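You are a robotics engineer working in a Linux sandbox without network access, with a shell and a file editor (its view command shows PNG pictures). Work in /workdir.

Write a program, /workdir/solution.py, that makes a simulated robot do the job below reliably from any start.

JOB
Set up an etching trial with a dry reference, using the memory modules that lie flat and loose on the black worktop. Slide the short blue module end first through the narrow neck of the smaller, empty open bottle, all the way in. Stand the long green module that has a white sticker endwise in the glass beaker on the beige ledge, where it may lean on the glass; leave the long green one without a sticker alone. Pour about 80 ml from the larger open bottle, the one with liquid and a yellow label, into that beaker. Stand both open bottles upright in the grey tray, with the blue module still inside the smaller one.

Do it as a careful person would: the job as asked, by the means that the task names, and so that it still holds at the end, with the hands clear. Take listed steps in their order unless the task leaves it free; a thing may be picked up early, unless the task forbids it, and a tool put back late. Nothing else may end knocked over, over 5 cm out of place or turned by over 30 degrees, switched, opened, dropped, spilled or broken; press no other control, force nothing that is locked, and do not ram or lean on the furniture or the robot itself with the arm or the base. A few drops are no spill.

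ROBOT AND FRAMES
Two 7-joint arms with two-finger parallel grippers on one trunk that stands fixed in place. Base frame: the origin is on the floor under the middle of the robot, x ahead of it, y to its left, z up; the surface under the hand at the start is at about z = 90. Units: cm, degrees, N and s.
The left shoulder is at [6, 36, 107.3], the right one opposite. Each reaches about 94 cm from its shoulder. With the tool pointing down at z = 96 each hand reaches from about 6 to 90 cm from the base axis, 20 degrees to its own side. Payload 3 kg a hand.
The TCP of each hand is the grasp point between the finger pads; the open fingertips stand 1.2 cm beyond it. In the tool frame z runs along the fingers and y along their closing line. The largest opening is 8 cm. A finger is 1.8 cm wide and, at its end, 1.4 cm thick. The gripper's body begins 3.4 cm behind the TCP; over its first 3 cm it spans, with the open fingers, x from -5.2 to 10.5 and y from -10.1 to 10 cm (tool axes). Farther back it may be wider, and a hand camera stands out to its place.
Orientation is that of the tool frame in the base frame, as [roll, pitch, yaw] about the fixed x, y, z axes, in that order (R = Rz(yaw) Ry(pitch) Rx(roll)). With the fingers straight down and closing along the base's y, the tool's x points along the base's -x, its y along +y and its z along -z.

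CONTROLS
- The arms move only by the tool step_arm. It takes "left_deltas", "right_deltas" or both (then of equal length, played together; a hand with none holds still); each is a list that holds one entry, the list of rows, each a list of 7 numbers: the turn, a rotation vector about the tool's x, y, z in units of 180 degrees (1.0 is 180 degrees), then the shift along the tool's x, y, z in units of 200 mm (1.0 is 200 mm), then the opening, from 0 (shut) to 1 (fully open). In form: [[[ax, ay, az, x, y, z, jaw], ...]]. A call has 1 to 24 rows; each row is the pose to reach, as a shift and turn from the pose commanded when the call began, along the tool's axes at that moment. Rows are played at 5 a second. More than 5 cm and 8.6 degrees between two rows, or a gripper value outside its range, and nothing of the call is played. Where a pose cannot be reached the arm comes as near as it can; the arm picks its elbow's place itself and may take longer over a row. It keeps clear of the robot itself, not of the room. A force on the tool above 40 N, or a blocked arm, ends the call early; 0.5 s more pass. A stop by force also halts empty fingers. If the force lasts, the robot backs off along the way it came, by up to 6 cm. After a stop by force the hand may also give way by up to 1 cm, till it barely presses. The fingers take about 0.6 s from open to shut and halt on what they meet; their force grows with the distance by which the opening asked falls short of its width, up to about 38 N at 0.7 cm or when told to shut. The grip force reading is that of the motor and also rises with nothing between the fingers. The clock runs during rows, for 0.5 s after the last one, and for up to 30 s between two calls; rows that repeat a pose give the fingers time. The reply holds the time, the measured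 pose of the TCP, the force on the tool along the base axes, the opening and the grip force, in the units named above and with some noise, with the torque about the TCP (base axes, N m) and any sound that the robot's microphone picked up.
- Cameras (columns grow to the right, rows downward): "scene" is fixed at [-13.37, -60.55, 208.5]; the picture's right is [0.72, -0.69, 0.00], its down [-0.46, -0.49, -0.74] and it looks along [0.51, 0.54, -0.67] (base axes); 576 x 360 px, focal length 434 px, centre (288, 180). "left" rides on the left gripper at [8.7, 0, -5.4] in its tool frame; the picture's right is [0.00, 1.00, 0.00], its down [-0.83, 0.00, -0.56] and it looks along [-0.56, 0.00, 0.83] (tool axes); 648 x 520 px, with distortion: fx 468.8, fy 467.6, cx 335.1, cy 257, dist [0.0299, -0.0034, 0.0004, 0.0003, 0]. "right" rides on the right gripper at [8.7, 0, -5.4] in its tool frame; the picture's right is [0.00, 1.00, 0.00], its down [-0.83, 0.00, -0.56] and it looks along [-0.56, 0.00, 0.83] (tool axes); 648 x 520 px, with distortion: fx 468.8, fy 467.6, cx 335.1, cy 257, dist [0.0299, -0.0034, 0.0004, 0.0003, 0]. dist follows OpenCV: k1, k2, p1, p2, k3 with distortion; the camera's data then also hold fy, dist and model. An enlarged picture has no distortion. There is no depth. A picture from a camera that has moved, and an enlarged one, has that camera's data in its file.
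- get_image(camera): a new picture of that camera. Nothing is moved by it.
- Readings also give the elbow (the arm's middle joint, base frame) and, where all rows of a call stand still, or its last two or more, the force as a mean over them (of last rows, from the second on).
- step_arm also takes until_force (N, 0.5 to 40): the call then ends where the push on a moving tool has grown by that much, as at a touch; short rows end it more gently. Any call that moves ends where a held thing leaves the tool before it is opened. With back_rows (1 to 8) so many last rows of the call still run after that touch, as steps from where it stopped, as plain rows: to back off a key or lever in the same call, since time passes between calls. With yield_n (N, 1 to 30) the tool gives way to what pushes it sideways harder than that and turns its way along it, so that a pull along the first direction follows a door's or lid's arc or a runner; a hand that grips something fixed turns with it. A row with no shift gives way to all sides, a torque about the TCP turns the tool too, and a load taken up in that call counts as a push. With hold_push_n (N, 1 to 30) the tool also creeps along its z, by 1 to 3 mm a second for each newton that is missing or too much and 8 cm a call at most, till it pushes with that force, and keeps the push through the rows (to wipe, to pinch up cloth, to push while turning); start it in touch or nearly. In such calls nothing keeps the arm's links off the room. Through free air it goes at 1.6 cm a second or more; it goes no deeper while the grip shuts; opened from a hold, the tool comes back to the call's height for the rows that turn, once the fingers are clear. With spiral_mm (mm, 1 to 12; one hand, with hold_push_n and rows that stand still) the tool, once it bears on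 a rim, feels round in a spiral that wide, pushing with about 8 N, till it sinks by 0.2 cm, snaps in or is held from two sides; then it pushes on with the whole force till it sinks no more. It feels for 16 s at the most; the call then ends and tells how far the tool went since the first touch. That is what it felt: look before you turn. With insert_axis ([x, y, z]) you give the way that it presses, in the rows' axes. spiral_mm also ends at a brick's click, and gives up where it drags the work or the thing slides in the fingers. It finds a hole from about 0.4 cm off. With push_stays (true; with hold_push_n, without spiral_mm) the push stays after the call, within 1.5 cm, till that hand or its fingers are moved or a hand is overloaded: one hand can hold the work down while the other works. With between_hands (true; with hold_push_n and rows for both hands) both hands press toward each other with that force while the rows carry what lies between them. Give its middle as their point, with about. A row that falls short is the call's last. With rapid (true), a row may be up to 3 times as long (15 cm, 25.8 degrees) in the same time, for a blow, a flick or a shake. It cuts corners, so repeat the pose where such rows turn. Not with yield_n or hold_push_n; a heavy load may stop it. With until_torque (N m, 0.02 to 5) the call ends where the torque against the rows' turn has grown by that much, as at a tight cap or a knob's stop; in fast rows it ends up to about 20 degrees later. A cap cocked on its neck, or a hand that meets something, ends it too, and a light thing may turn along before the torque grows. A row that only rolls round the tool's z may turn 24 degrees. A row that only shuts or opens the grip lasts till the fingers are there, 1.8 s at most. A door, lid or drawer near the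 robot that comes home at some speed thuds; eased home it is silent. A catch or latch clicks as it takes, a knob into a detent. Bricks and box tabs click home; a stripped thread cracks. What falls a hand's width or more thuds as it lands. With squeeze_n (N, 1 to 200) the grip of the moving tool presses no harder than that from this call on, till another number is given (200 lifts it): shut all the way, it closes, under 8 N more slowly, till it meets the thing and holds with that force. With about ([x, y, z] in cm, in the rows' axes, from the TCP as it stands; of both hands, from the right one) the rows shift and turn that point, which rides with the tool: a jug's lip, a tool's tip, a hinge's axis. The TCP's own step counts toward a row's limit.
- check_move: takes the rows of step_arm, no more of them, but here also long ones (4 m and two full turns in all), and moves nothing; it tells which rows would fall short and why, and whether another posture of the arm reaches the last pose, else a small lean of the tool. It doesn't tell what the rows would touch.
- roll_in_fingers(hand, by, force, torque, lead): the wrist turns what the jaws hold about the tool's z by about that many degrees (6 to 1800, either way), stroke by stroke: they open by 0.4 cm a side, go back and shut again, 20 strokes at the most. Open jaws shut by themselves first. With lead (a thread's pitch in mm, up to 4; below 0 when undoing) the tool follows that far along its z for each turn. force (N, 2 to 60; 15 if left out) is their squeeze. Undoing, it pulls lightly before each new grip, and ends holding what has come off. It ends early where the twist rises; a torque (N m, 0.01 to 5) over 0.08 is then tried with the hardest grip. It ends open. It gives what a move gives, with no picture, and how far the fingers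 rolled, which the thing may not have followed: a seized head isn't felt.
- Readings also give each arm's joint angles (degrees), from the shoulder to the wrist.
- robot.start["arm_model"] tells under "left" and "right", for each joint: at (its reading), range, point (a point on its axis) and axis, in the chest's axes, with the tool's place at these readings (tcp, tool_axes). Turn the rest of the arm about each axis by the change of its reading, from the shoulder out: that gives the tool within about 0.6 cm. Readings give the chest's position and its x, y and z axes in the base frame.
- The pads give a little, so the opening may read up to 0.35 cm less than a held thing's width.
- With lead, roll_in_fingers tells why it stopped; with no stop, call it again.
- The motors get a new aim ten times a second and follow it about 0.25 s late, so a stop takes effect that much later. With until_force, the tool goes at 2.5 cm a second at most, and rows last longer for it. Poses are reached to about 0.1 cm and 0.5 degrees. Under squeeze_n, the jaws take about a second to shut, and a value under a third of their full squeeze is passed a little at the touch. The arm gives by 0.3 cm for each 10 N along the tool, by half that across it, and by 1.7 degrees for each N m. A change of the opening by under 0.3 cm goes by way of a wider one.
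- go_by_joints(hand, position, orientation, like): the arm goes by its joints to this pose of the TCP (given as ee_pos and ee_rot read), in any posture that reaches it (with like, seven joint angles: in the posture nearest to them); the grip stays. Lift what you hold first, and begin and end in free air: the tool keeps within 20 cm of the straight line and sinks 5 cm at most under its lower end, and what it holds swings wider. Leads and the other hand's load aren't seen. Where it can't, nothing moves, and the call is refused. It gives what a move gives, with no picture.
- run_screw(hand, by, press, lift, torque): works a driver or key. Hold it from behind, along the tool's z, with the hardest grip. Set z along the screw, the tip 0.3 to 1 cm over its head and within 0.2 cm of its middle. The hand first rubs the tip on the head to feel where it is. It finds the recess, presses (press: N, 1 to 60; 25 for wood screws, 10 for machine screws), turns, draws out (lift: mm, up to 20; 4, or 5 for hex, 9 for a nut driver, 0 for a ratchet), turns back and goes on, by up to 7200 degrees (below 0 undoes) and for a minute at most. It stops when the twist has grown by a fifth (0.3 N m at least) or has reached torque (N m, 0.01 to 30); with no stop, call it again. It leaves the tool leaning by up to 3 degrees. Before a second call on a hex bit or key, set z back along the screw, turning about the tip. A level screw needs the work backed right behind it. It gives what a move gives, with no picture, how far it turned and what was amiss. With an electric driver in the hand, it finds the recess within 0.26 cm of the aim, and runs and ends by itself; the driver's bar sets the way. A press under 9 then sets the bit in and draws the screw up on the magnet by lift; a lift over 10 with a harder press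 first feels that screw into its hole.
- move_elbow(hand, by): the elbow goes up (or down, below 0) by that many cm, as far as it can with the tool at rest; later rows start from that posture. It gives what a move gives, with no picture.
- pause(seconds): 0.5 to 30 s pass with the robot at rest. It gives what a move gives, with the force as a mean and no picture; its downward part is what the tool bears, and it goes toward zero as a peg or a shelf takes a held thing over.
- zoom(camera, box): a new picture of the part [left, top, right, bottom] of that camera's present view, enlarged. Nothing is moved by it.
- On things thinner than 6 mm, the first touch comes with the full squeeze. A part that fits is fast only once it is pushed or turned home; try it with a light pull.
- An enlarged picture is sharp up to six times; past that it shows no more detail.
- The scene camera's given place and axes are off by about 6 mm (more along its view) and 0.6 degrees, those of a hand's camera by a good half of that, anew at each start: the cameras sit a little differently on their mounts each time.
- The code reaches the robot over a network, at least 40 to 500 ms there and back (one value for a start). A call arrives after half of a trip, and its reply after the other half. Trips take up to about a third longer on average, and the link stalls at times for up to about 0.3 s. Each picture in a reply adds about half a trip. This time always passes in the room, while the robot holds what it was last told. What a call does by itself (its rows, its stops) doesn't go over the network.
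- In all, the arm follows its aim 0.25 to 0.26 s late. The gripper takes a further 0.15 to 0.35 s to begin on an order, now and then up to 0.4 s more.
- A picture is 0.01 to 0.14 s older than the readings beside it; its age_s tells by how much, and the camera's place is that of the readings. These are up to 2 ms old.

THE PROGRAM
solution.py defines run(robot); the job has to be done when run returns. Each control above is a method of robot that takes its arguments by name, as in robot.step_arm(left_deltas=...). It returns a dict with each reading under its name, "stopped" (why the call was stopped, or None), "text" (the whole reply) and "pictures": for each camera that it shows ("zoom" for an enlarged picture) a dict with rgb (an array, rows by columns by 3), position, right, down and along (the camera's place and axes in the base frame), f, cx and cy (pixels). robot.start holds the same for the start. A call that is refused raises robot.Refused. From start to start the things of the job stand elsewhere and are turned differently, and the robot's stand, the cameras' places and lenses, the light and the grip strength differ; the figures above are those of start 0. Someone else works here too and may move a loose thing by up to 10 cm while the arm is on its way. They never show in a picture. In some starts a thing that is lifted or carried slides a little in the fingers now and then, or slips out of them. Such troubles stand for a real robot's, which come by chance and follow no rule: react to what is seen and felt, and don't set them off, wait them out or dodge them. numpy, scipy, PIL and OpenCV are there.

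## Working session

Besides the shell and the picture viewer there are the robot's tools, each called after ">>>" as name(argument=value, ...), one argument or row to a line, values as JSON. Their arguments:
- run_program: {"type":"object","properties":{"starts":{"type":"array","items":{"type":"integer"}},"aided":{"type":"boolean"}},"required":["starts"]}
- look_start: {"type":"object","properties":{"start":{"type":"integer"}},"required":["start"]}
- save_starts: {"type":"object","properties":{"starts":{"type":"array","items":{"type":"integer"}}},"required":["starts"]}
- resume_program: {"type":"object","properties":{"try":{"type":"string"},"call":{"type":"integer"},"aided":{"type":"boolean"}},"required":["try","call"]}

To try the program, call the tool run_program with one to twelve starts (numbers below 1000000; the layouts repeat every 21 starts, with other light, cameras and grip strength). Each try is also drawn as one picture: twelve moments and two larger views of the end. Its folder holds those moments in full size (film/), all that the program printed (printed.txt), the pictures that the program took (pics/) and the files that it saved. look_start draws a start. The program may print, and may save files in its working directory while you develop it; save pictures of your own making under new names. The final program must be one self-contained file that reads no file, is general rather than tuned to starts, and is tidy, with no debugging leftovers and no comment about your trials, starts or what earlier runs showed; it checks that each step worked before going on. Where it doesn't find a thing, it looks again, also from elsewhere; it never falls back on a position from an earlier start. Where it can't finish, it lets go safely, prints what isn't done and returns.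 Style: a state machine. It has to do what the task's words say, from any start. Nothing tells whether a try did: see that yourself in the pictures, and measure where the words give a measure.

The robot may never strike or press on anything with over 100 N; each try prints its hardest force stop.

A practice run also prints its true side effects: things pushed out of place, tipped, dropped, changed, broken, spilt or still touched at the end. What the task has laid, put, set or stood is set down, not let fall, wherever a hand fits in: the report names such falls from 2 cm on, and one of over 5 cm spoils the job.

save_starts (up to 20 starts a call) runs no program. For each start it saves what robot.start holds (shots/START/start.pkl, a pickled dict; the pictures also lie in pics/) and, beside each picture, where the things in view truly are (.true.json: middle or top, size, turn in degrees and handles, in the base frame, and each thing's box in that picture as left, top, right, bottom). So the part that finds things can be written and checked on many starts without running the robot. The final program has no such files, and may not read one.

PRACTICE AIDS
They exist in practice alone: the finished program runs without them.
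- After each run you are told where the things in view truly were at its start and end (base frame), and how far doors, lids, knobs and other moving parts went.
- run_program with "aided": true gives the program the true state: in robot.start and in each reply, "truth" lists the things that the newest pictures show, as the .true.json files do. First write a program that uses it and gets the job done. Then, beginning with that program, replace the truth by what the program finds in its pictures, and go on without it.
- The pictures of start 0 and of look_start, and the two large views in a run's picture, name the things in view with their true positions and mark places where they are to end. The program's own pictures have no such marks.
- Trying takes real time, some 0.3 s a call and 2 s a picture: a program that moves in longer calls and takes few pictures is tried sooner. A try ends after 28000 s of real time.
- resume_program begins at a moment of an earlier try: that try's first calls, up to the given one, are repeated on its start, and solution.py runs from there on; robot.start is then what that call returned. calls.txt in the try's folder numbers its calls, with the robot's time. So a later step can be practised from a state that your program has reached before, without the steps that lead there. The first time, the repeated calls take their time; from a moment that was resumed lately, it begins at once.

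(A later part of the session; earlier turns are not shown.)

View /workdir/viz/a.png

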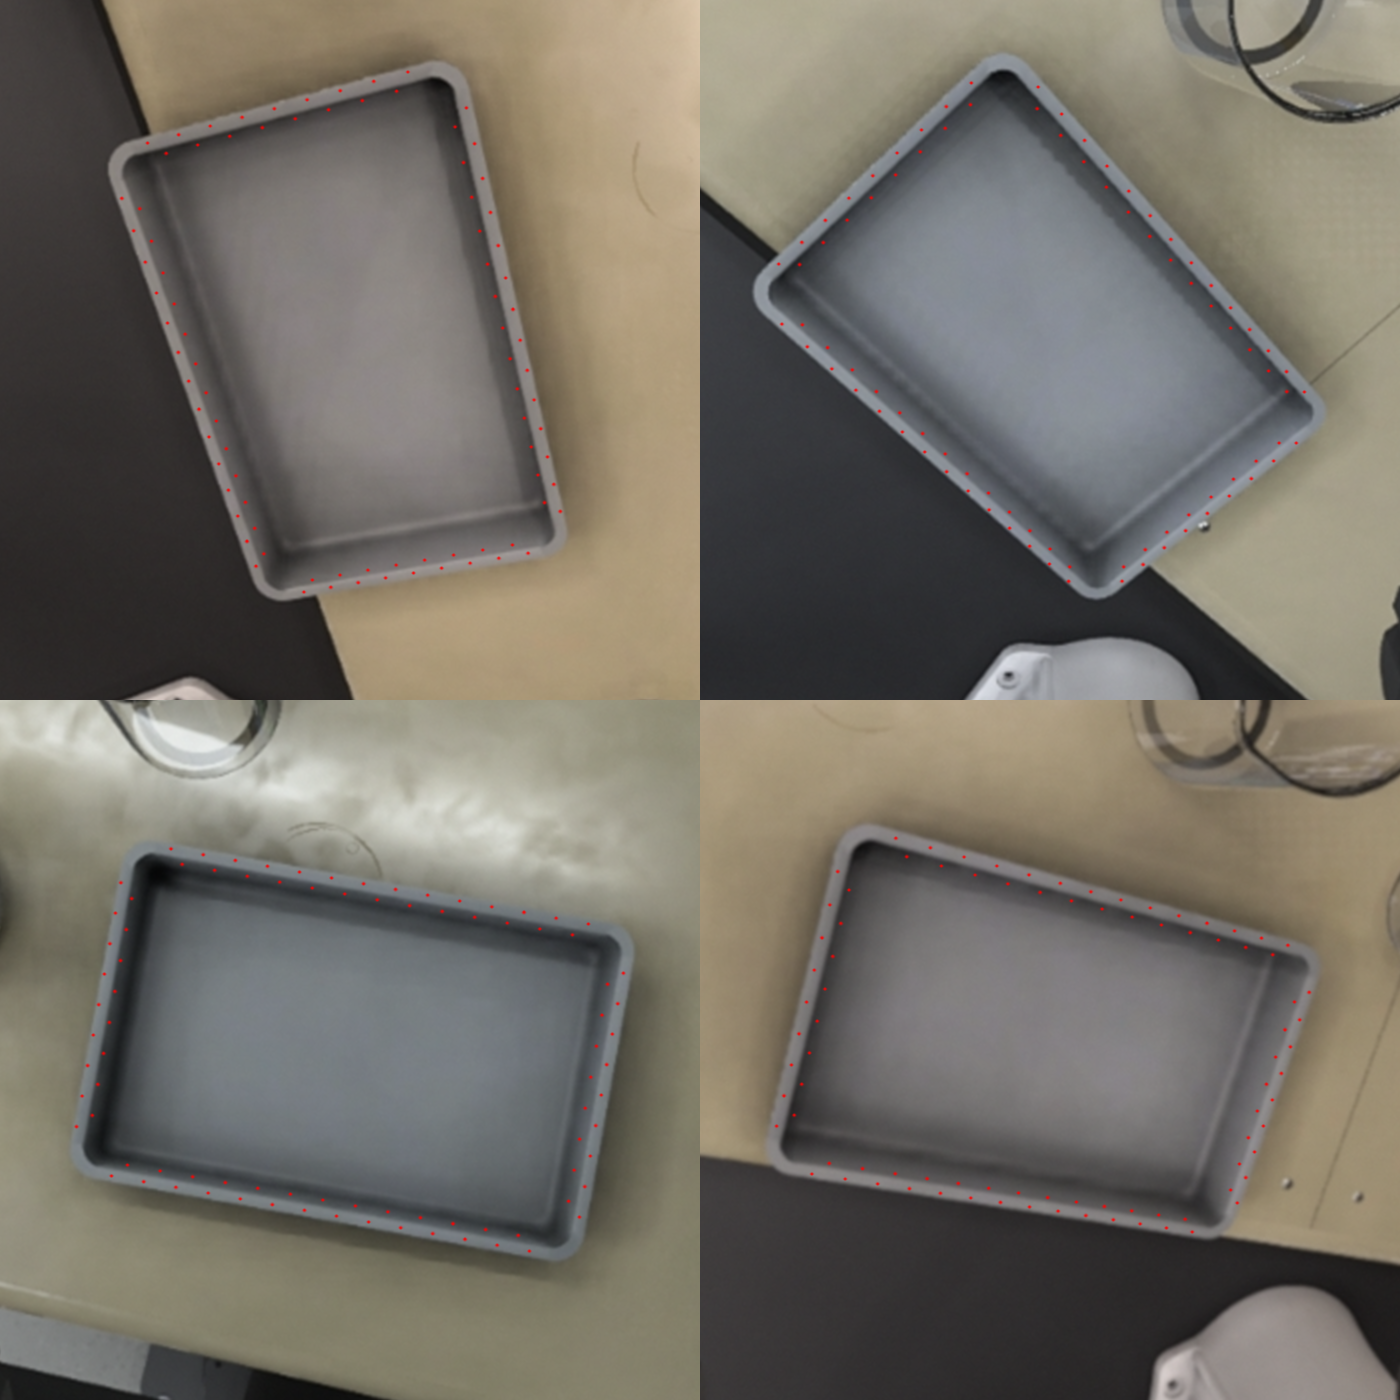

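```bash
cd /workdir; ls; wc -l src/*.py dev/*.py; cat dev/build.sh; cat src/a_core.py src/b_arm.py
```

```text
dev
old
pics
runs
shots
solution.py
src
start0
viz
   112 src/a_core.py
   126 src/b_arm.py
   338 src/c_move.py
   227 src/d_eye.py
   492 src/e_job.py
    45 dev/base.py
     7 dev/data.py
    24 dev/e1.py
    34 dev/e2.py
    27 dev/e3.py
    46 dev/ev.py
    39 dev/fake.py
    23 dev/k1.py
    18 dev/k2.py
    14 dev/k3.py
    38 dev/kin.py
    57 dev/kin2.py
    14 dev/level.py
    16 dev/mont.py
    19 dev/ortho.py
    52 dev/spy.py
    18 dev/stub.py
    32 dev/t1.py
    12 dev/tab.py
    26 dev/x1.py
    20 dev/x2.py
    49 dev/x3.py
    30 dev/x4.py
    40 dev/x5.py
    14 dev/x6.py
    47 dev/x_common.py
  2056 total
#!/bin/sh
# usage: build.sh stub|dev|final
cd /workdir
case $1 in
stub) cat src/a_core.py src/b_arm.py src/c_move.py dev/stub.py src/e_job.py dev/spy.py > solution.py;;
dev) cat src/a_core.py src/b_arm.py src/c_move.py src/d_eye.py src/e_job.py dev/spy.py > solution.py;;
final) cat src/a_core.py src/b_arm.py src/c_move.py src/d_eye.py src/e_job.py > solution.py;;
esac
python -c "import ast;ast.parse(open('solution.py').read())"; wc -l solution.py
"""Set up an etching trial: two memory modules, a measured pour, two bottles into the tray.

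Units are cm and degrees. Poses are 4 x 4 matrices in the robot's base frame.
"""
from collections import Counter, namedtuple
from enum import Enum, auto
from itertools import product

import cv2
import numpy as np
from scipy import ndimage, optimize
from scipy.spatial.transform import Rotation

UP = np.array([0.0, 0.0, 1.0])
TABLE = 90.0
FULL_OPENING = 8.0
FINGER_TIP, FINGER_HALF_WIDTH = 1.2, 0.9

# Glassware: overall height and radius, and the height of the shoulder and radius of the neck.
Glass = namedtuple("Glass", "height radius shoulder neck")
GLASS = {"sample": Glass(9.35, 2.8, 5.6, 2.03), "etchant": Glass(13.7, 3.6, 9.6, 2.03), "beaker": Glass(9.5, 3.6, 9.5, 3.6)}
GLASS_FLOOR = 0.4
TRAY = np.array([19.0, 12.4, 3.2])
MODULES = {"blue": np.array([6.76, 3.0, 0.3]), "green": np.array([13.33, 3.15, 0.3])}


class Trouble(Exception):
    """A step did not work; the state machine decides how to go on."""


# ---------------------------------------------------------------- geometry

def unit(v):
    return np.asarray(v, float) / np.linalg.norm(v)


def heading(degrees):
    return np.array([np.cos(np.radians(degrees)), np.sin(np.radians(degrees)), 0.0])


def bearing(v):
    return np.degrees(np.arctan2(v[1], v[0]))


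def slope(towards, degrees):
    """The unit vector that rises by that angle over a heading."""
    return heading(towards) * np.cos(np.radians(degrees)) + UP * np.sin(np.radians(degrees))


def wrap(degrees):
    return (degrees + 180) % 360 - 180


def pose(rotation=np.eye(3), position=(0, 0, 0)):
    T = np.eye(4)
    T[:3, :3], T[:3, 3] = rotation, position
    return T


def spin(axis, degrees):
    return Rotation.from_rotvec(unit(axis) * np.radians(degrees)).as_matrix()


def axes(z, x_hint):
    y = unit(np.cross(z, x_hint))
    return np.column_stack([np.cross(y, unit(z)), y, unit(z)])


def shifted(T, by):
    return pose(T[:3, :3], T[:3, 3] + by)


def inverse(T):
    return np.linalg.inv(T)


def apply(T, points):
    return np.asarray(points, float) @ T[:3, :3].T + T[:3, 3]


def rotation_between(A, B):
    return Rotation.from_matrix(B[:3, :3] @ A[:3, :3].T).as_rotvec()


def gap(A, B):
    """Distance and angle between two poses."""
    return np.linalg.norm(B[:3, 3] - A[:3, 3]), np.degrees(np.linalg.norm(rotation_between(A, B)))


def blend(A, B, share):
    turned = Rotation.from_rotvec(rotation_between(A, B) * share).as_matrix()
    return pose(turned @ A[:3, :3], A[:3, 3] + share * (B[:3, 3] - A[:3, 3]))


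def densify(poses, step, turn):
    """The path through the poses in steps of at most that length and angle."""
    path = [poses[0]]
    for A, B in zip(poses, poses[1:]):
        count = int(np.ceil(max(np.divide(gap(A, B), (step, turn)).max(), 1e-6)))
        path += [blend(A, B, k / count) for k in range(1, count + 1)]
    return path


def axis_turns(axis, radians):
    """Rotation matrices about a coordinate axis, one for each angle."""
    i, j = (axis + 1) % 3, (axis + 2) % 3
    R = np.zeros(np.shape(radians) + (3, 3))
    R[..., axis, axis] = 1
    R[..., i, i] = R[..., j, j] = np.cos(radians)
    R[..., j, i] = np.sin(radians)
    R[..., i, j] = -R[..., j, i]
    return R


# ---------------------------------------------------------------- arm model

JOINT_AXES = (2, 1, 2, 1, 2, 1, 2)
JOINT_OFFSETS = np.array([[0, 0, 0], [0, 0, 0], [0, 0, 0], [8.25, 0, 31.6], [-8.25, 0, 38.4],
                          [0, 0, 0], [-8.8, 0, 20.7]])
# Balls (x, y, z, radius) that enclose the right arm's links, in the frame of the joint before each.
LINK_BALLS = [
    [(0, -6, 0, 7), (0, 0, -10, 7), (0, 0, -20, 7)],
    [(0, 6, 0, 7), (0, 2, 7, 7), (0, 0, 16, 7)],
    [(0, 0, 23, 7), (5, 2, 29, 7), (8.25, 5, 31.6, 6.5)],
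    [(0, -5, 0, 6.5), (-4, -1, 4, 7), (-8.25, 0, 9, 7)],
    [(0, 0, -22, 6.5), (0, 4, -17, 6), (0, 7.5, -12, 4.8), (0, 9, -6.5, 4.8), (0, 8, 0, 6), (0, 3.5, 0, 6)],
    [(0, 0, 0, 6), (-4.5, 0, -1, 5.8), (-8.8, 0, -3.5, 5.8), (-8.8, 0, 1.5, 5.4)],
]
HAND_BALLS = np.array(
    [(0, y, z, 2.3) for y in np.linspace(-8.2, 8.2, 8) for z in (-5.3, -8.4)]
    + [(0, y, -12, 2.6) for y in (-7.5, 7.5)]
    + [(0, 0, -14.5, 4.8), (-3.8, 0, -5.6, 2), (-3.8, 0, -7, 2), (5.5, 0, -8, 1.7), (9.25, 0, -6.4, 2.1)])
TOOL_LINK = 6
MOST_LEAN_BACK = 58   # of the upper arm; farther back the elbow comes near the trunk
CAMERA_MOUNT = pose(np.column_stack([(0, 1, 0), (-0.8263, 0, -0.5633), (-0.5633, 0, 0.8263)]), (8.65, 0, -5.35))

Grip = namedtuple("Grip", "name pose")   # a held thing and its pose in the tool frame


def thing_balls(name):
    """Balls that enclose a bottle or a module, in its own frame."""
    if name in MODULES:
        length, width, _ = MODULES[name]
        return np.array([(x, y, 0, 1.0) for x in np.linspace(0.7 - length / 2, length / 2 - 0.7, 7)
                         for y in (0.8 - width / 2, width / 2 - 0.8)])
    glass = GLASS[name]
    foot = [(*heading(a)[:2] * (glass.radius - 1), 1.1, 1.1) for a in range(0, 360, 45)]
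    body = [(0, 0, z, glass.radius) for z in np.linspace(glass.radius, glass.shoulder - 2, 3)]
    return np.array(foot + body + [(0, 0, glass.height - 1.5, glass.neck + 0.3)])


def tool_balls(opening, grip=None):
    """Balls that enclose the hand and what it holds, in the tool frame."""
    balls = [HAND_BALLS] + [(0, side * (opening / 2 + out), z, radius) for side in (1, -1)
                            for out, z, radius in ((0.7, 0.1, 1.2), (2.0, -2.2, 1.4))]
    if grip:
        load = thing_balls(grip.name)
        balls.append(np.c_[apply(grip.pose, load[:, :3]), load[:, 3]])
    return np.vstack(balls)


class Chain:
    """Kinematics of one arm; the left one is the mirror image of the right one."""

    def __init__(self, start, side):
        model = start["arm_model"][side]
        self.limits = np.array(model["range"], float)
        self.limits[1, 0] = -MOST_LEAN_BACK
        self.shoulder = np.add(start["chest position"], model["point"][0])
        mirror = np.sign(model["axis"][0][2])
        self.signs = np.array([mirror, 1] * 3 + [mirror])
        self.ball_links = [link for link, balls in enumerate(LINK_BALLS) for _ in balls]
        self.link_balls = np.vstack(LINK_BALLS) * (1, mirror, 1, 1)

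    def frames(self, postures):
        angles = np.radians(np.atleast_2d(postures) * self.signs)
        R, P = np.zeros((len(angles), 7, 3, 3)), np.zeros((len(angles), 7, 3))
        rotation, position = np.eye(3), self.shoulder
        for j, axis in enumerate(JOINT_AXES):
            position = position + rotation @ JOINT_OFFSETS[j]
            rotation = rotation @ axis_turns(axis, angles[:, j])
            R[:, j], P[:, j] = rotation, position
        return R, P

    def tool(self, posture):
        R, P = self.frames(posture)
        return pose(R[0, TOOL_LINK], P[0, TOOL_LINK])

    def balls(self, postures, tool):
        """Centres of the balls in each posture, and their radii."""
        R, P = self.frames(postures)
        links = self.ball_links + [TOOL_LINK] * len(tool)
        local = np.vstack([self.link_balls, tool])
        return np.einsum("nkab,kb->nka", R[:, links], local[:, :3]) + P[:, links], local[:, 3]

    def slack(self, postures):
        """Degrees left to the nearest joint limit or to a stretched elbow."""
        to_limit = np.minimum(postures - self.limits[:, 0], self.limits[:, 1] - postures).min(-1)
        return np.minimum(to_limit, postures[..., 3] - 32)

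    def postures(self, T):
        """Postures that reach a tool pose: closed form, for a sweep of the last joint."""
        upper, fore, wrist = JOINT_OFFSETS[[3, 4, 6]]
        a, b = np.linalg.norm(upper), np.linalg.norm(fore)
        q7 = np.radians(np.arange(*self.limits[6], 3.0)) * self.signs[6]
        R6 = T[:3, :3] @ axis_turns(2, -q7)
        reach = T[:3, 3] - R6 @ wrist - self.shoulder
        found = []
        with np.errstate(invalid="ignore"):
            q4 = np.arccos(upper @ fore / (a * b)) + np.arccos(((reach ** 2).sum(1) - a * a - b * b) / (2 * a * b))
            in4, in6 = axis_turns(1, -q4) @ upper + fore, np.einsum("nab,na->nb", R6, reach)
            for flip in (1, -1):
                q6 = np.arctan2(-in6[:, 0], in6[:, 2]) + flip * np.arccos(in4[:, 2] / np.hypot(in6[:, 0], in6[:, 2]))
                in5 = np.einsum("nab,nb->na", axis_turns(1, q6), in6)
                q5 = np.arctan2(0, in4[:, 0]) - np.arctan2(in5[:, 1], in5[:, 0])
                M = R6 @ axis_turns(1, -q6) @ axis_turns(2, -q5) @ axis_turns(1, -q4)
                for s in (1, -1):
                    found.append(np.column_stack([np.arctan2(s * M[:, 1, 2], s * M[:, 0, 2]), s * np.arccos(M[:, 2, 2]),
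                                                  np.arctan2(s * M[:, 2, 1], -s * M[:, 2, 0]), q4, q5, q6, q7]))
            middle = self.limits.mean(1)
            postures = wrap(np.degrees(np.vstack(found)) * self.signs - middle) + middle
            return postures[self.slack(postures) > 8]

    def track(self, posture, poses):
        """The postures that step_arm passes on its way through the poses; None if it would stall."""
        passed = [np.array(posture, float)]
        for goal in densify([self.tool(posture)] + list(poses), 2.0, 5.0)[1:]:
            q = passed[-1]
            for _ in range(2):
                R, P = self.frames(q)
                joints = R[0, range(7), :, JOINT_AXES] * self.signs[:, None]
                jacobian = np.hstack([np.cross(joints, P[0, TOOL_LINK] - P[0]), joints]).T
                error = np.r_[goal[:3, 3] - P[0, TOOL_LINK], rotation_between(R[0, TOOL_LINK], goal)]
                q = q + np.degrees(jacobian.T @ np.linalg.solve(jacobian @ jacobian.T + 1e-6 * np.eye(6), error))
            if np.abs(q - passed[-1]).max() > 20 or self.slack(q) < min(4, self.slack(passed[0]) - 1):
                return None
            passed.append(q)
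        return np.array(passed)
```

```bash
cd /workdir; cat src/c_move.py
```

```text
# ---------------------------------------------------------------- room model

LEDGE_DEPTH = 31.5
FAR = 200.0
# The hood and its fixed equipment as (x from, x to, y from, y to, z from, z to), measured from
# the corner where the ledge's far edge meets the hood's right wall.
HOOD = np.array([
    (-LEDGE_DEPTH, FAR, -10, FAR, -FAR, TABLE - 1.2),    # ledge and worktop
    (-6.5, FAR, -FAR, 0, 0, FAR),                        # right wall
    (-12, 0, -12, 2, 0, 110),                            # plug and cord
    (-6, FAR, -FAR, FAR, 164, FAR),                      # sash
    (19, FAR, 27, FAR, 0, 148),                          # pump, stand and flasks
    (15.5, 25, 34, 47, 95.5, 99.5),                      # middle of the pump's hose
    (17.8, 25, 27, 34, 95.5, 101),                       # its end
    (8.5, 25, 49.5, 62, 0, 99),                          # flow cell
    (4.5, 25, 59.5, 78, 0, 96.5),                        # board rack
    (15, 25, 48, 74, 0, 111),                            # capped bottles
])
MAST = np.array([(-40, -10, -12, 12, 0, 175)])
NEAREST_CORNER = np.array([50.0, -37.0])   # keep-out bound that holds until the hood has been seen
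OVERHEAD = TABLE + 16                      # whatever is higher passes over every loose thing


def box_distance(points, low, high):
    outside = np.maximum(low - points, points - high)
    return np.linalg.norm(np.maximum(outside, 0), axis=-1) + np.minimum(outside.max(-1), 0)


def thing_distance(name, local):
    """Distance of points, given in a thing's own frame, from that thing."""
    if name in GLASS:
        glass = GLASS[name]
        profile = np.stack([np.hypot(local[..., 0], local[..., 1]), local[..., 2]], -1)
        return np.minimum(box_distance(profile, -FAR, (glass.radius, glass.shoulder)),
                          box_distance(profile, -FAR, (glass.neck, glass.height)))
    if name == "tray":
        half = TRAY * (0.5, 0.5, 1)
        hollow = half + (-0.5, -0.5, FAR)
        return np.maximum(box_distance(local, -half, half), -box_distance(local, -hollow, hollow))
    return box_distance(local, -MODULES[name] / 2, MODULES[name] / 2)


class Room:
    """Where things are, and how near a set of balls comes to them."""

    def __init__(self):
        self.corner = NEAREST_CORNER
        self.things = {}   # name: pose, of everything that has been seen and is not held

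    def place(self, name):
        return self.things[name][:3, 3]

    def lies_flat(self, name):
        return name not in GLASS and name != "tray" and self.place(name)[2] < TABLE + 1.5

    def clearance(self, centres, radii, ignore=()):
        boxes = np.vstack([HOOD + np.repeat([*self.corner, 0], 2), MAST])
        distance = box_distance(centres[..., None, :], boxes[:, ::2], boxes[:, 1::2]).min(-1)
        for name, T in self.things.items():
            if name not in ignore and not self.lies_flat(name):
                distance = np.minimum(distance, thing_distance(name, apply(inverse(T), centres)))
        return (distance - radii).min(-1)


# ---------------------------------------------------------------- moving an arm

SAFE_GAP = 0.8       # least clearance on a path that the tool follows exactly
ROOMY_GAP = 3.5      # clearance that is sought everywhere, and kept on the way between places
Option = namedtuple("Option", "cost poses note", defaults=(None,))
Plan = namedtuple("Plan", "option poses postures")


def overhead(T, balls):
    """The tool pose, raised till the tool and its load pass over every loose thing."""
    lowest = (apply(T, balls[:, :3])[:, 2] - balls[:, 3]).min()
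    return shifted(T, UP * max(0, OVERHEAD - lowest))


class Arm:
    """One arm: its readings, what it holds, planning and moving."""

    def __init__(self, robot, side, room):
        self.robot, self.side, self.room = robot, side, room
        self.outwards = 1 if side == "left" else -1
        self.chain = Chain(robot.start, side)
        self.other = None
        self.asked_opening = FULL_OPENING
        self.grip = None
        self.origin = None                # where the held thing was taken from
        self.claimed = np.zeros((0, 7))   # postures it is about to pass, which the other arm keeps clear of
        self.mount_error = np.eye(4)      # of its camera
        self.random = np.random.default_rng(0)
        self.read(robot.start)
        self.home = self.posture

    def read(self, reply):
        self.T = pose(Rotation.from_euler("xyz", reply[f"{self.side}_ee_rot"], degrees=True).as_matrix(),
                      reply[f"{self.side}_ee_pos"])
        self.posture = np.array(reply[f"{self.side}_joint angles"])
        self.opening = reply[f"{self.side}_opening"]

    def call(self, control, **arguments):
        try:
            reply = getattr(self.robot, control)(**arguments)
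        except self.robot.Refused as refusal:
            raise Trouble(f"{control} was refused: {refusal}") from refusal
        self.read(reply)
        self.other.read(reply)
        return reply

    # ---- planning

    def balls(self):
        return tool_balls(self.opening, self.grip)

    def occupied(self):
        """Centres and radii of the balls round this arm, where it is and where it is about to be."""
        centres, radii = self.chain.balls(np.vstack([self.posture, self.claimed]), self.balls())
        return centres.reshape(-1, 3), np.tile(radii, len(centres))

    def clearance(self, postures, balls, ignore=()):
        centres, radii = self.chain.balls(postures, balls)
        theirs, their_radii = self.other.occupied()
        squares = (centres ** 2).sum(-1)[..., None] + (theirs ** 2).sum(-1) - 2 * centres @ theirs.T
        to_other = ((np.sqrt(np.abs(squares)) - their_radii).min(2) - radii).min(1) - 2
        tool = slice(len(self.chain.ball_links), None)
        to_own = (np.linalg.norm(centres[:, tool, None] - centres[:, None, :7], axis=-1)
                  - radii[tool, None] - radii[:7]).min((1, 2)) - 1
        return np.minimum(self.room.clearance(centres, radii, ignore), np.minimum(to_other, to_own))

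    def discomfort(self, postures, balls, ignore):
        """For each posture a cost of being near things or joint limits; infinite when too near."""
        clearance = self.clearance(postures, balls, ignore)
        cost = np.maximum(ROOMY_GAP - clearance, 0) + np.maximum(30 - self.chain.slack(postures), 0) ** 2 / 200
        return np.where(clearance < SAFE_GAP, np.inf, cost)

    def tool_fits(self, poses, balls, ignore=()):
        centres = np.array([apply(T, balls[:, :3]) for T in poses])
        return self.room.clearance(centres, balls[:, 3], ignore).min() >= SAFE_GAP

    def trace(self, posture, poses, balls, ignore=()):
        """The cost of following the poses from a posture, and the postures passed."""
        passed = self.chain.track(posture, poses)
        return (np.inf if passed is None else self.discomfort(passed[1:], balls, ignore).max()), passed

    def plans(self, options, balls, ignore=()):
        """Yield plans that come down from overhead and follow an option's poses, the best first."""
        ranked = []
        for option in options:
            poses = [overhead(option.poses[0], balls)] + option.poses
            postures = self.chain.postures(poses[-1]) if self.tool_fits(poses, balls, ignore) else []
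            if not len(postures):
                continue
            travel = np.abs(postures - self.posture).max(1) + np.abs(postures - self.home)[:, :3].max(1)
            costs = option.cost + self.discomfort(postures, balls, ignore) + travel / 120
            for _ in range(3):
                best = costs.argmin()
                if np.isfinite(costs[best]):
                    ranked.append((costs[best], option, poses, postures[best]))
                    costs[np.abs(postures - postures[best]).max(1) < 30] = np.inf
        for _, option, poses, last in sorted(ranked, key=lambda entry: entry[0]):
            cost, passed = self.trace(last, poses[::-1], balls, ignore)
            if np.isfinite(cost) and self.chain.slack(passed).min() > 8:
                yield Plan(option, poses, passed[::-1])

    def carry_plan(self, posture, options, grip):
        """A plan that takes an open bottle upright, and as low as it can, to an option and through it."""
        balls, start = tool_balls(2 * GLASS[grip.name].radius, grip), self.chain.tool(posture)
        foot = (start @ grip.pose)[2, 3] - TABLE
        best, least = None, np.inf
        for option in sorted(options, key=lambda option: option.cost):
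            if least <= option.cost + 2.5:
                break
            if not self.tool_fits(option.poses, balls) or not len(self.chain.postures(option.poses[-1])):
                continue
            goal_foot = (option.poses[0] @ grip.pose)[2, 3] - TABLE
            for height in (2.5, 5.5, 12, 16):
                way = [shifted(start, UP * (height - foot)),
                       shifted(option.poses[0], UP * max(0, height - goal_foot)), option.poses[0]]
                if not self.tool_fits(densify(way, 2, 10), balls):
                    continue
                way_cost, passed = self.trace(posture, way, balls)
                if np.isfinite(way_cost):
                    cost, rest = self.trace(passed[-1], option.poses, balls)
                    cost = option.cost + max(cost, way_cost) + height / 10
                    if cost < least:
                        best, least = Plan(option, way, rest), cost
        return best

    def route(self, goal):
        """Postures that lead to the goal in straight, clear joint moves (two growing trees)."""
        balls = self.balls()
        ends = np.array([self.posture, goal])

        def margin(postures):
            centres, radii = self.chain.balls(postures, balls)
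            height = (centres[..., 2] - radii)[:, len(self.chain.ball_links) - 4:].min(1) - OVERHEAD
            return np.minimum(self.clearance(postures, balls), height + ROOMY_GAP + 1)

        def clear(a, b):
            way = np.linspace(a, b, int(np.abs(b - a).max() / 2) + 2)
            near_ends = (at_ends - 0.3 + np.abs(way[:, None] - ends).max(2) / 8).min(1)
            return (margin(way) >= np.minimum(ROOMY_GAP, near_ends)).all()

        at_ends = margin(ends)
        trees = [[ends[0]]], [[ends[1]]]
        way = list(ends) if clear(*ends) else None
        for attempt in range(600):
            if way:
                break
            own, opposite = trees[attempt % 2], trees[1 - attempt % 2]
            aim = self.random.normal(ends[0] + self.random.random() * (ends[1] - ends[0]), min(6 + attempt / 3, 50))
            branch = min(own, key=lambda b: np.linalg.norm(b[-1] - aim))
            node = branch[-1] + (aim - branch[-1]) * min(1, 40 / np.abs(aim - branch[-1]).max())
            if self.chain.slack(node) > 8 and clear(branch[-1], node):
                own.append(branch + [node])
                rest = min(opposite, key=lambda b: np.linalg.norm(b[-1] - node))
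                if clear(node, rest[-1]):
                    way = (own[-1] + rest[::-1])[::-1 if attempt % 2 else 1]
        if not way:
            return None
        short = [0]
        while short[-1] < len(way) - 1:
            short.append(next(k for k in range(len(way) - 1, short[-1], -1)
                              if k == short[-1] + 1 or clear(way[short[-1]], way[k])))
        return [way[k] for k in short[1:]]

    # ---- moving

    def travel(self, route):
        """Play a route, in pieces so short and straight that the arm keeps to it."""
        route, start = list(route), self.posture
        while route:
            tips = self.chain.frames(np.linspace(start, route[0], 9))[1][:, TOOL_LINK]
            stray = np.linalg.norm(tips - np.linspace(tips[0], tips[-1], 9), axis=1).max()
            sag = min(tips[0, 2], tips[-1, 2]) - tips[:, 2].min()
            if stray > 10 or sag > 3 or (np.abs(route[0] - start) > (50, 50, 50, 60, 60, 60, 100)).any():
                route.insert(0, (start + route[0]) / 2)
                continue
            start = route.pop(0)
            T = self.chain.tool(start)
            self.check(self.call("go_by_joints", hand=self.side, position=T[:3, 3].tolist(), like=start.tolist(),
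                                 orientation=Rotation.from_matrix(T[:3, :3]).as_euler("xyz", degrees=True).tolist()))
            if np.abs(self.posture - start).max() > 15:
                raise Trouble(f"the {self.side} arm took another posture than planned")

    def go(self, options, opening=None, ignore=(), accept=None):
        """Travel to overhead of the best option that can be carried out; None if there is none."""
        self.rise()
        for plan in self.plans(options, self.balls() if opening is None else tool_balls(opening), ignore):
            route = self.route(plan.postures[0]) if accept is None or accept(plan) else None
            if route:
                self.travel(route)
                self.claim(plan)
                return plan.option
        return None

    def claim(self, plan):
        self.claimed = plan.postures[np.linspace(0, len(plan.postures) - 1, 4).astype(int)]

    def rise(self):
        """Go straight up, out from among the loose things."""
        self.claimed = self.claimed[:0]
        above = overhead(self.T, self.balls())
        if gap(self.T, above)[0] > 1:
            self.follow([above])

    def park(self):
        """Get out of the other arm's way."""
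        places = [self.chain.shoulder + heading(self.outwards * a) * 42 + UP * 20 for a in (50, 35, 65)]
        if min(np.linalg.norm(self.T[:3, 3] - place) for place in places) > 3:
            options = [Option(rank, [pose(axes(-UP, heading(a)), place)])
                       for rank, place in enumerate(places) for a in range(0, 360, 45)]
            if not self.go(options):
                raise Trouble(f"the {self.side} arm finds no way to the side")
        self.claimed = self.claimed[:0]

    def check(self, reply):
        if reply["stopped"]:
            raise Trouble(f"the {self.side} arm stopped: {reply['stopped']}")

    def play(self, poses, **extras):
        """One step_arm call with a row for each pose."""
        rows = []
        for T in poses:
            step = inverse(self.T) @ T
            turn = Rotation.from_matrix(step[:3, :3]).as_rotvec() / np.pi
            rows.append([*turn.tolist(), *(step[:3, 3] / 20).tolist(), self.asked_opening / FULL_OPENING])
        return self.call("step_arm", **{f"{self.side}_deltas": [rows]}, **extras)

    def follow(self, poses, speed=12.0, turn_rate=24.0, **extras):
        """Move the tool through the poses, easing in and out. The speeds are means, a second."""
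        fine = 8
        path = densify([self.T] + list(poses), speed / 5 / fine, turn_rate / 5 / fine)
        for part in np.array_split(np.arange(1, len(path)), int(np.ceil(len(path) / (24 * fine)))):
            count = min(24, int(np.ceil(len(part) / fine)) + 1)
            share = (1 - np.cos(np.pi * np.arange(1, count + 1) / count)) / 2
            self.check(self.play([path[part[0] - 1 + round(s * len(part))] for s in share], **extras))
        if gap(self.T, poses[-1])[0] > 1:
            raise Trouble(f"the {self.side} arm fell short")

    def feel(self, way, force, step=0.1):
        """Move along a vector until the push has grown by the force. Tells whether it has."""
        path = densify([self.T, shifted(self.T, way)], step, 1)[1:]
        for k in range(0, len(path), 24):
            if self.play(path[k:k + 24], until_force=force)["stopped"]:
                self.check_grip()
                return True
        return False

    def set_opening(self, opening):
        self.asked_opening = opening
        self.play([self.T] * 3)

    def check_grip(self):
        if self.grip and self.opening < 2:
            raise Trouble(f"the {self.grip.name} has slipped out of the fingers")

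    def take(self, name, width):
        """Shut the fingers on a thing of that width."""
        self.set_opening(0)
        if abs(self.opening - (width - 0.15)) > 0.35:
            found = self.opening
            self.set_opening(min(FULL_OPENING, found + 1.5))
            raise Trouble(f"the fingers shut to {found:.1f} cm on the {name}")
        self.origin = self.room.things.pop(name)
        self.grip = Grip(name, inverse(self.T) @ self.origin)

    def release(self, opening):
        self.room.things[self.grip.name], self.grip = self.T @ self.grip.pose, None
        self.set_opening(opening)

    def weigh(self, seconds):
        weight = -self.call("pause", seconds=seconds)[f"{self.side}_mean force"][2]
        self.check_grip()
        return weight
```

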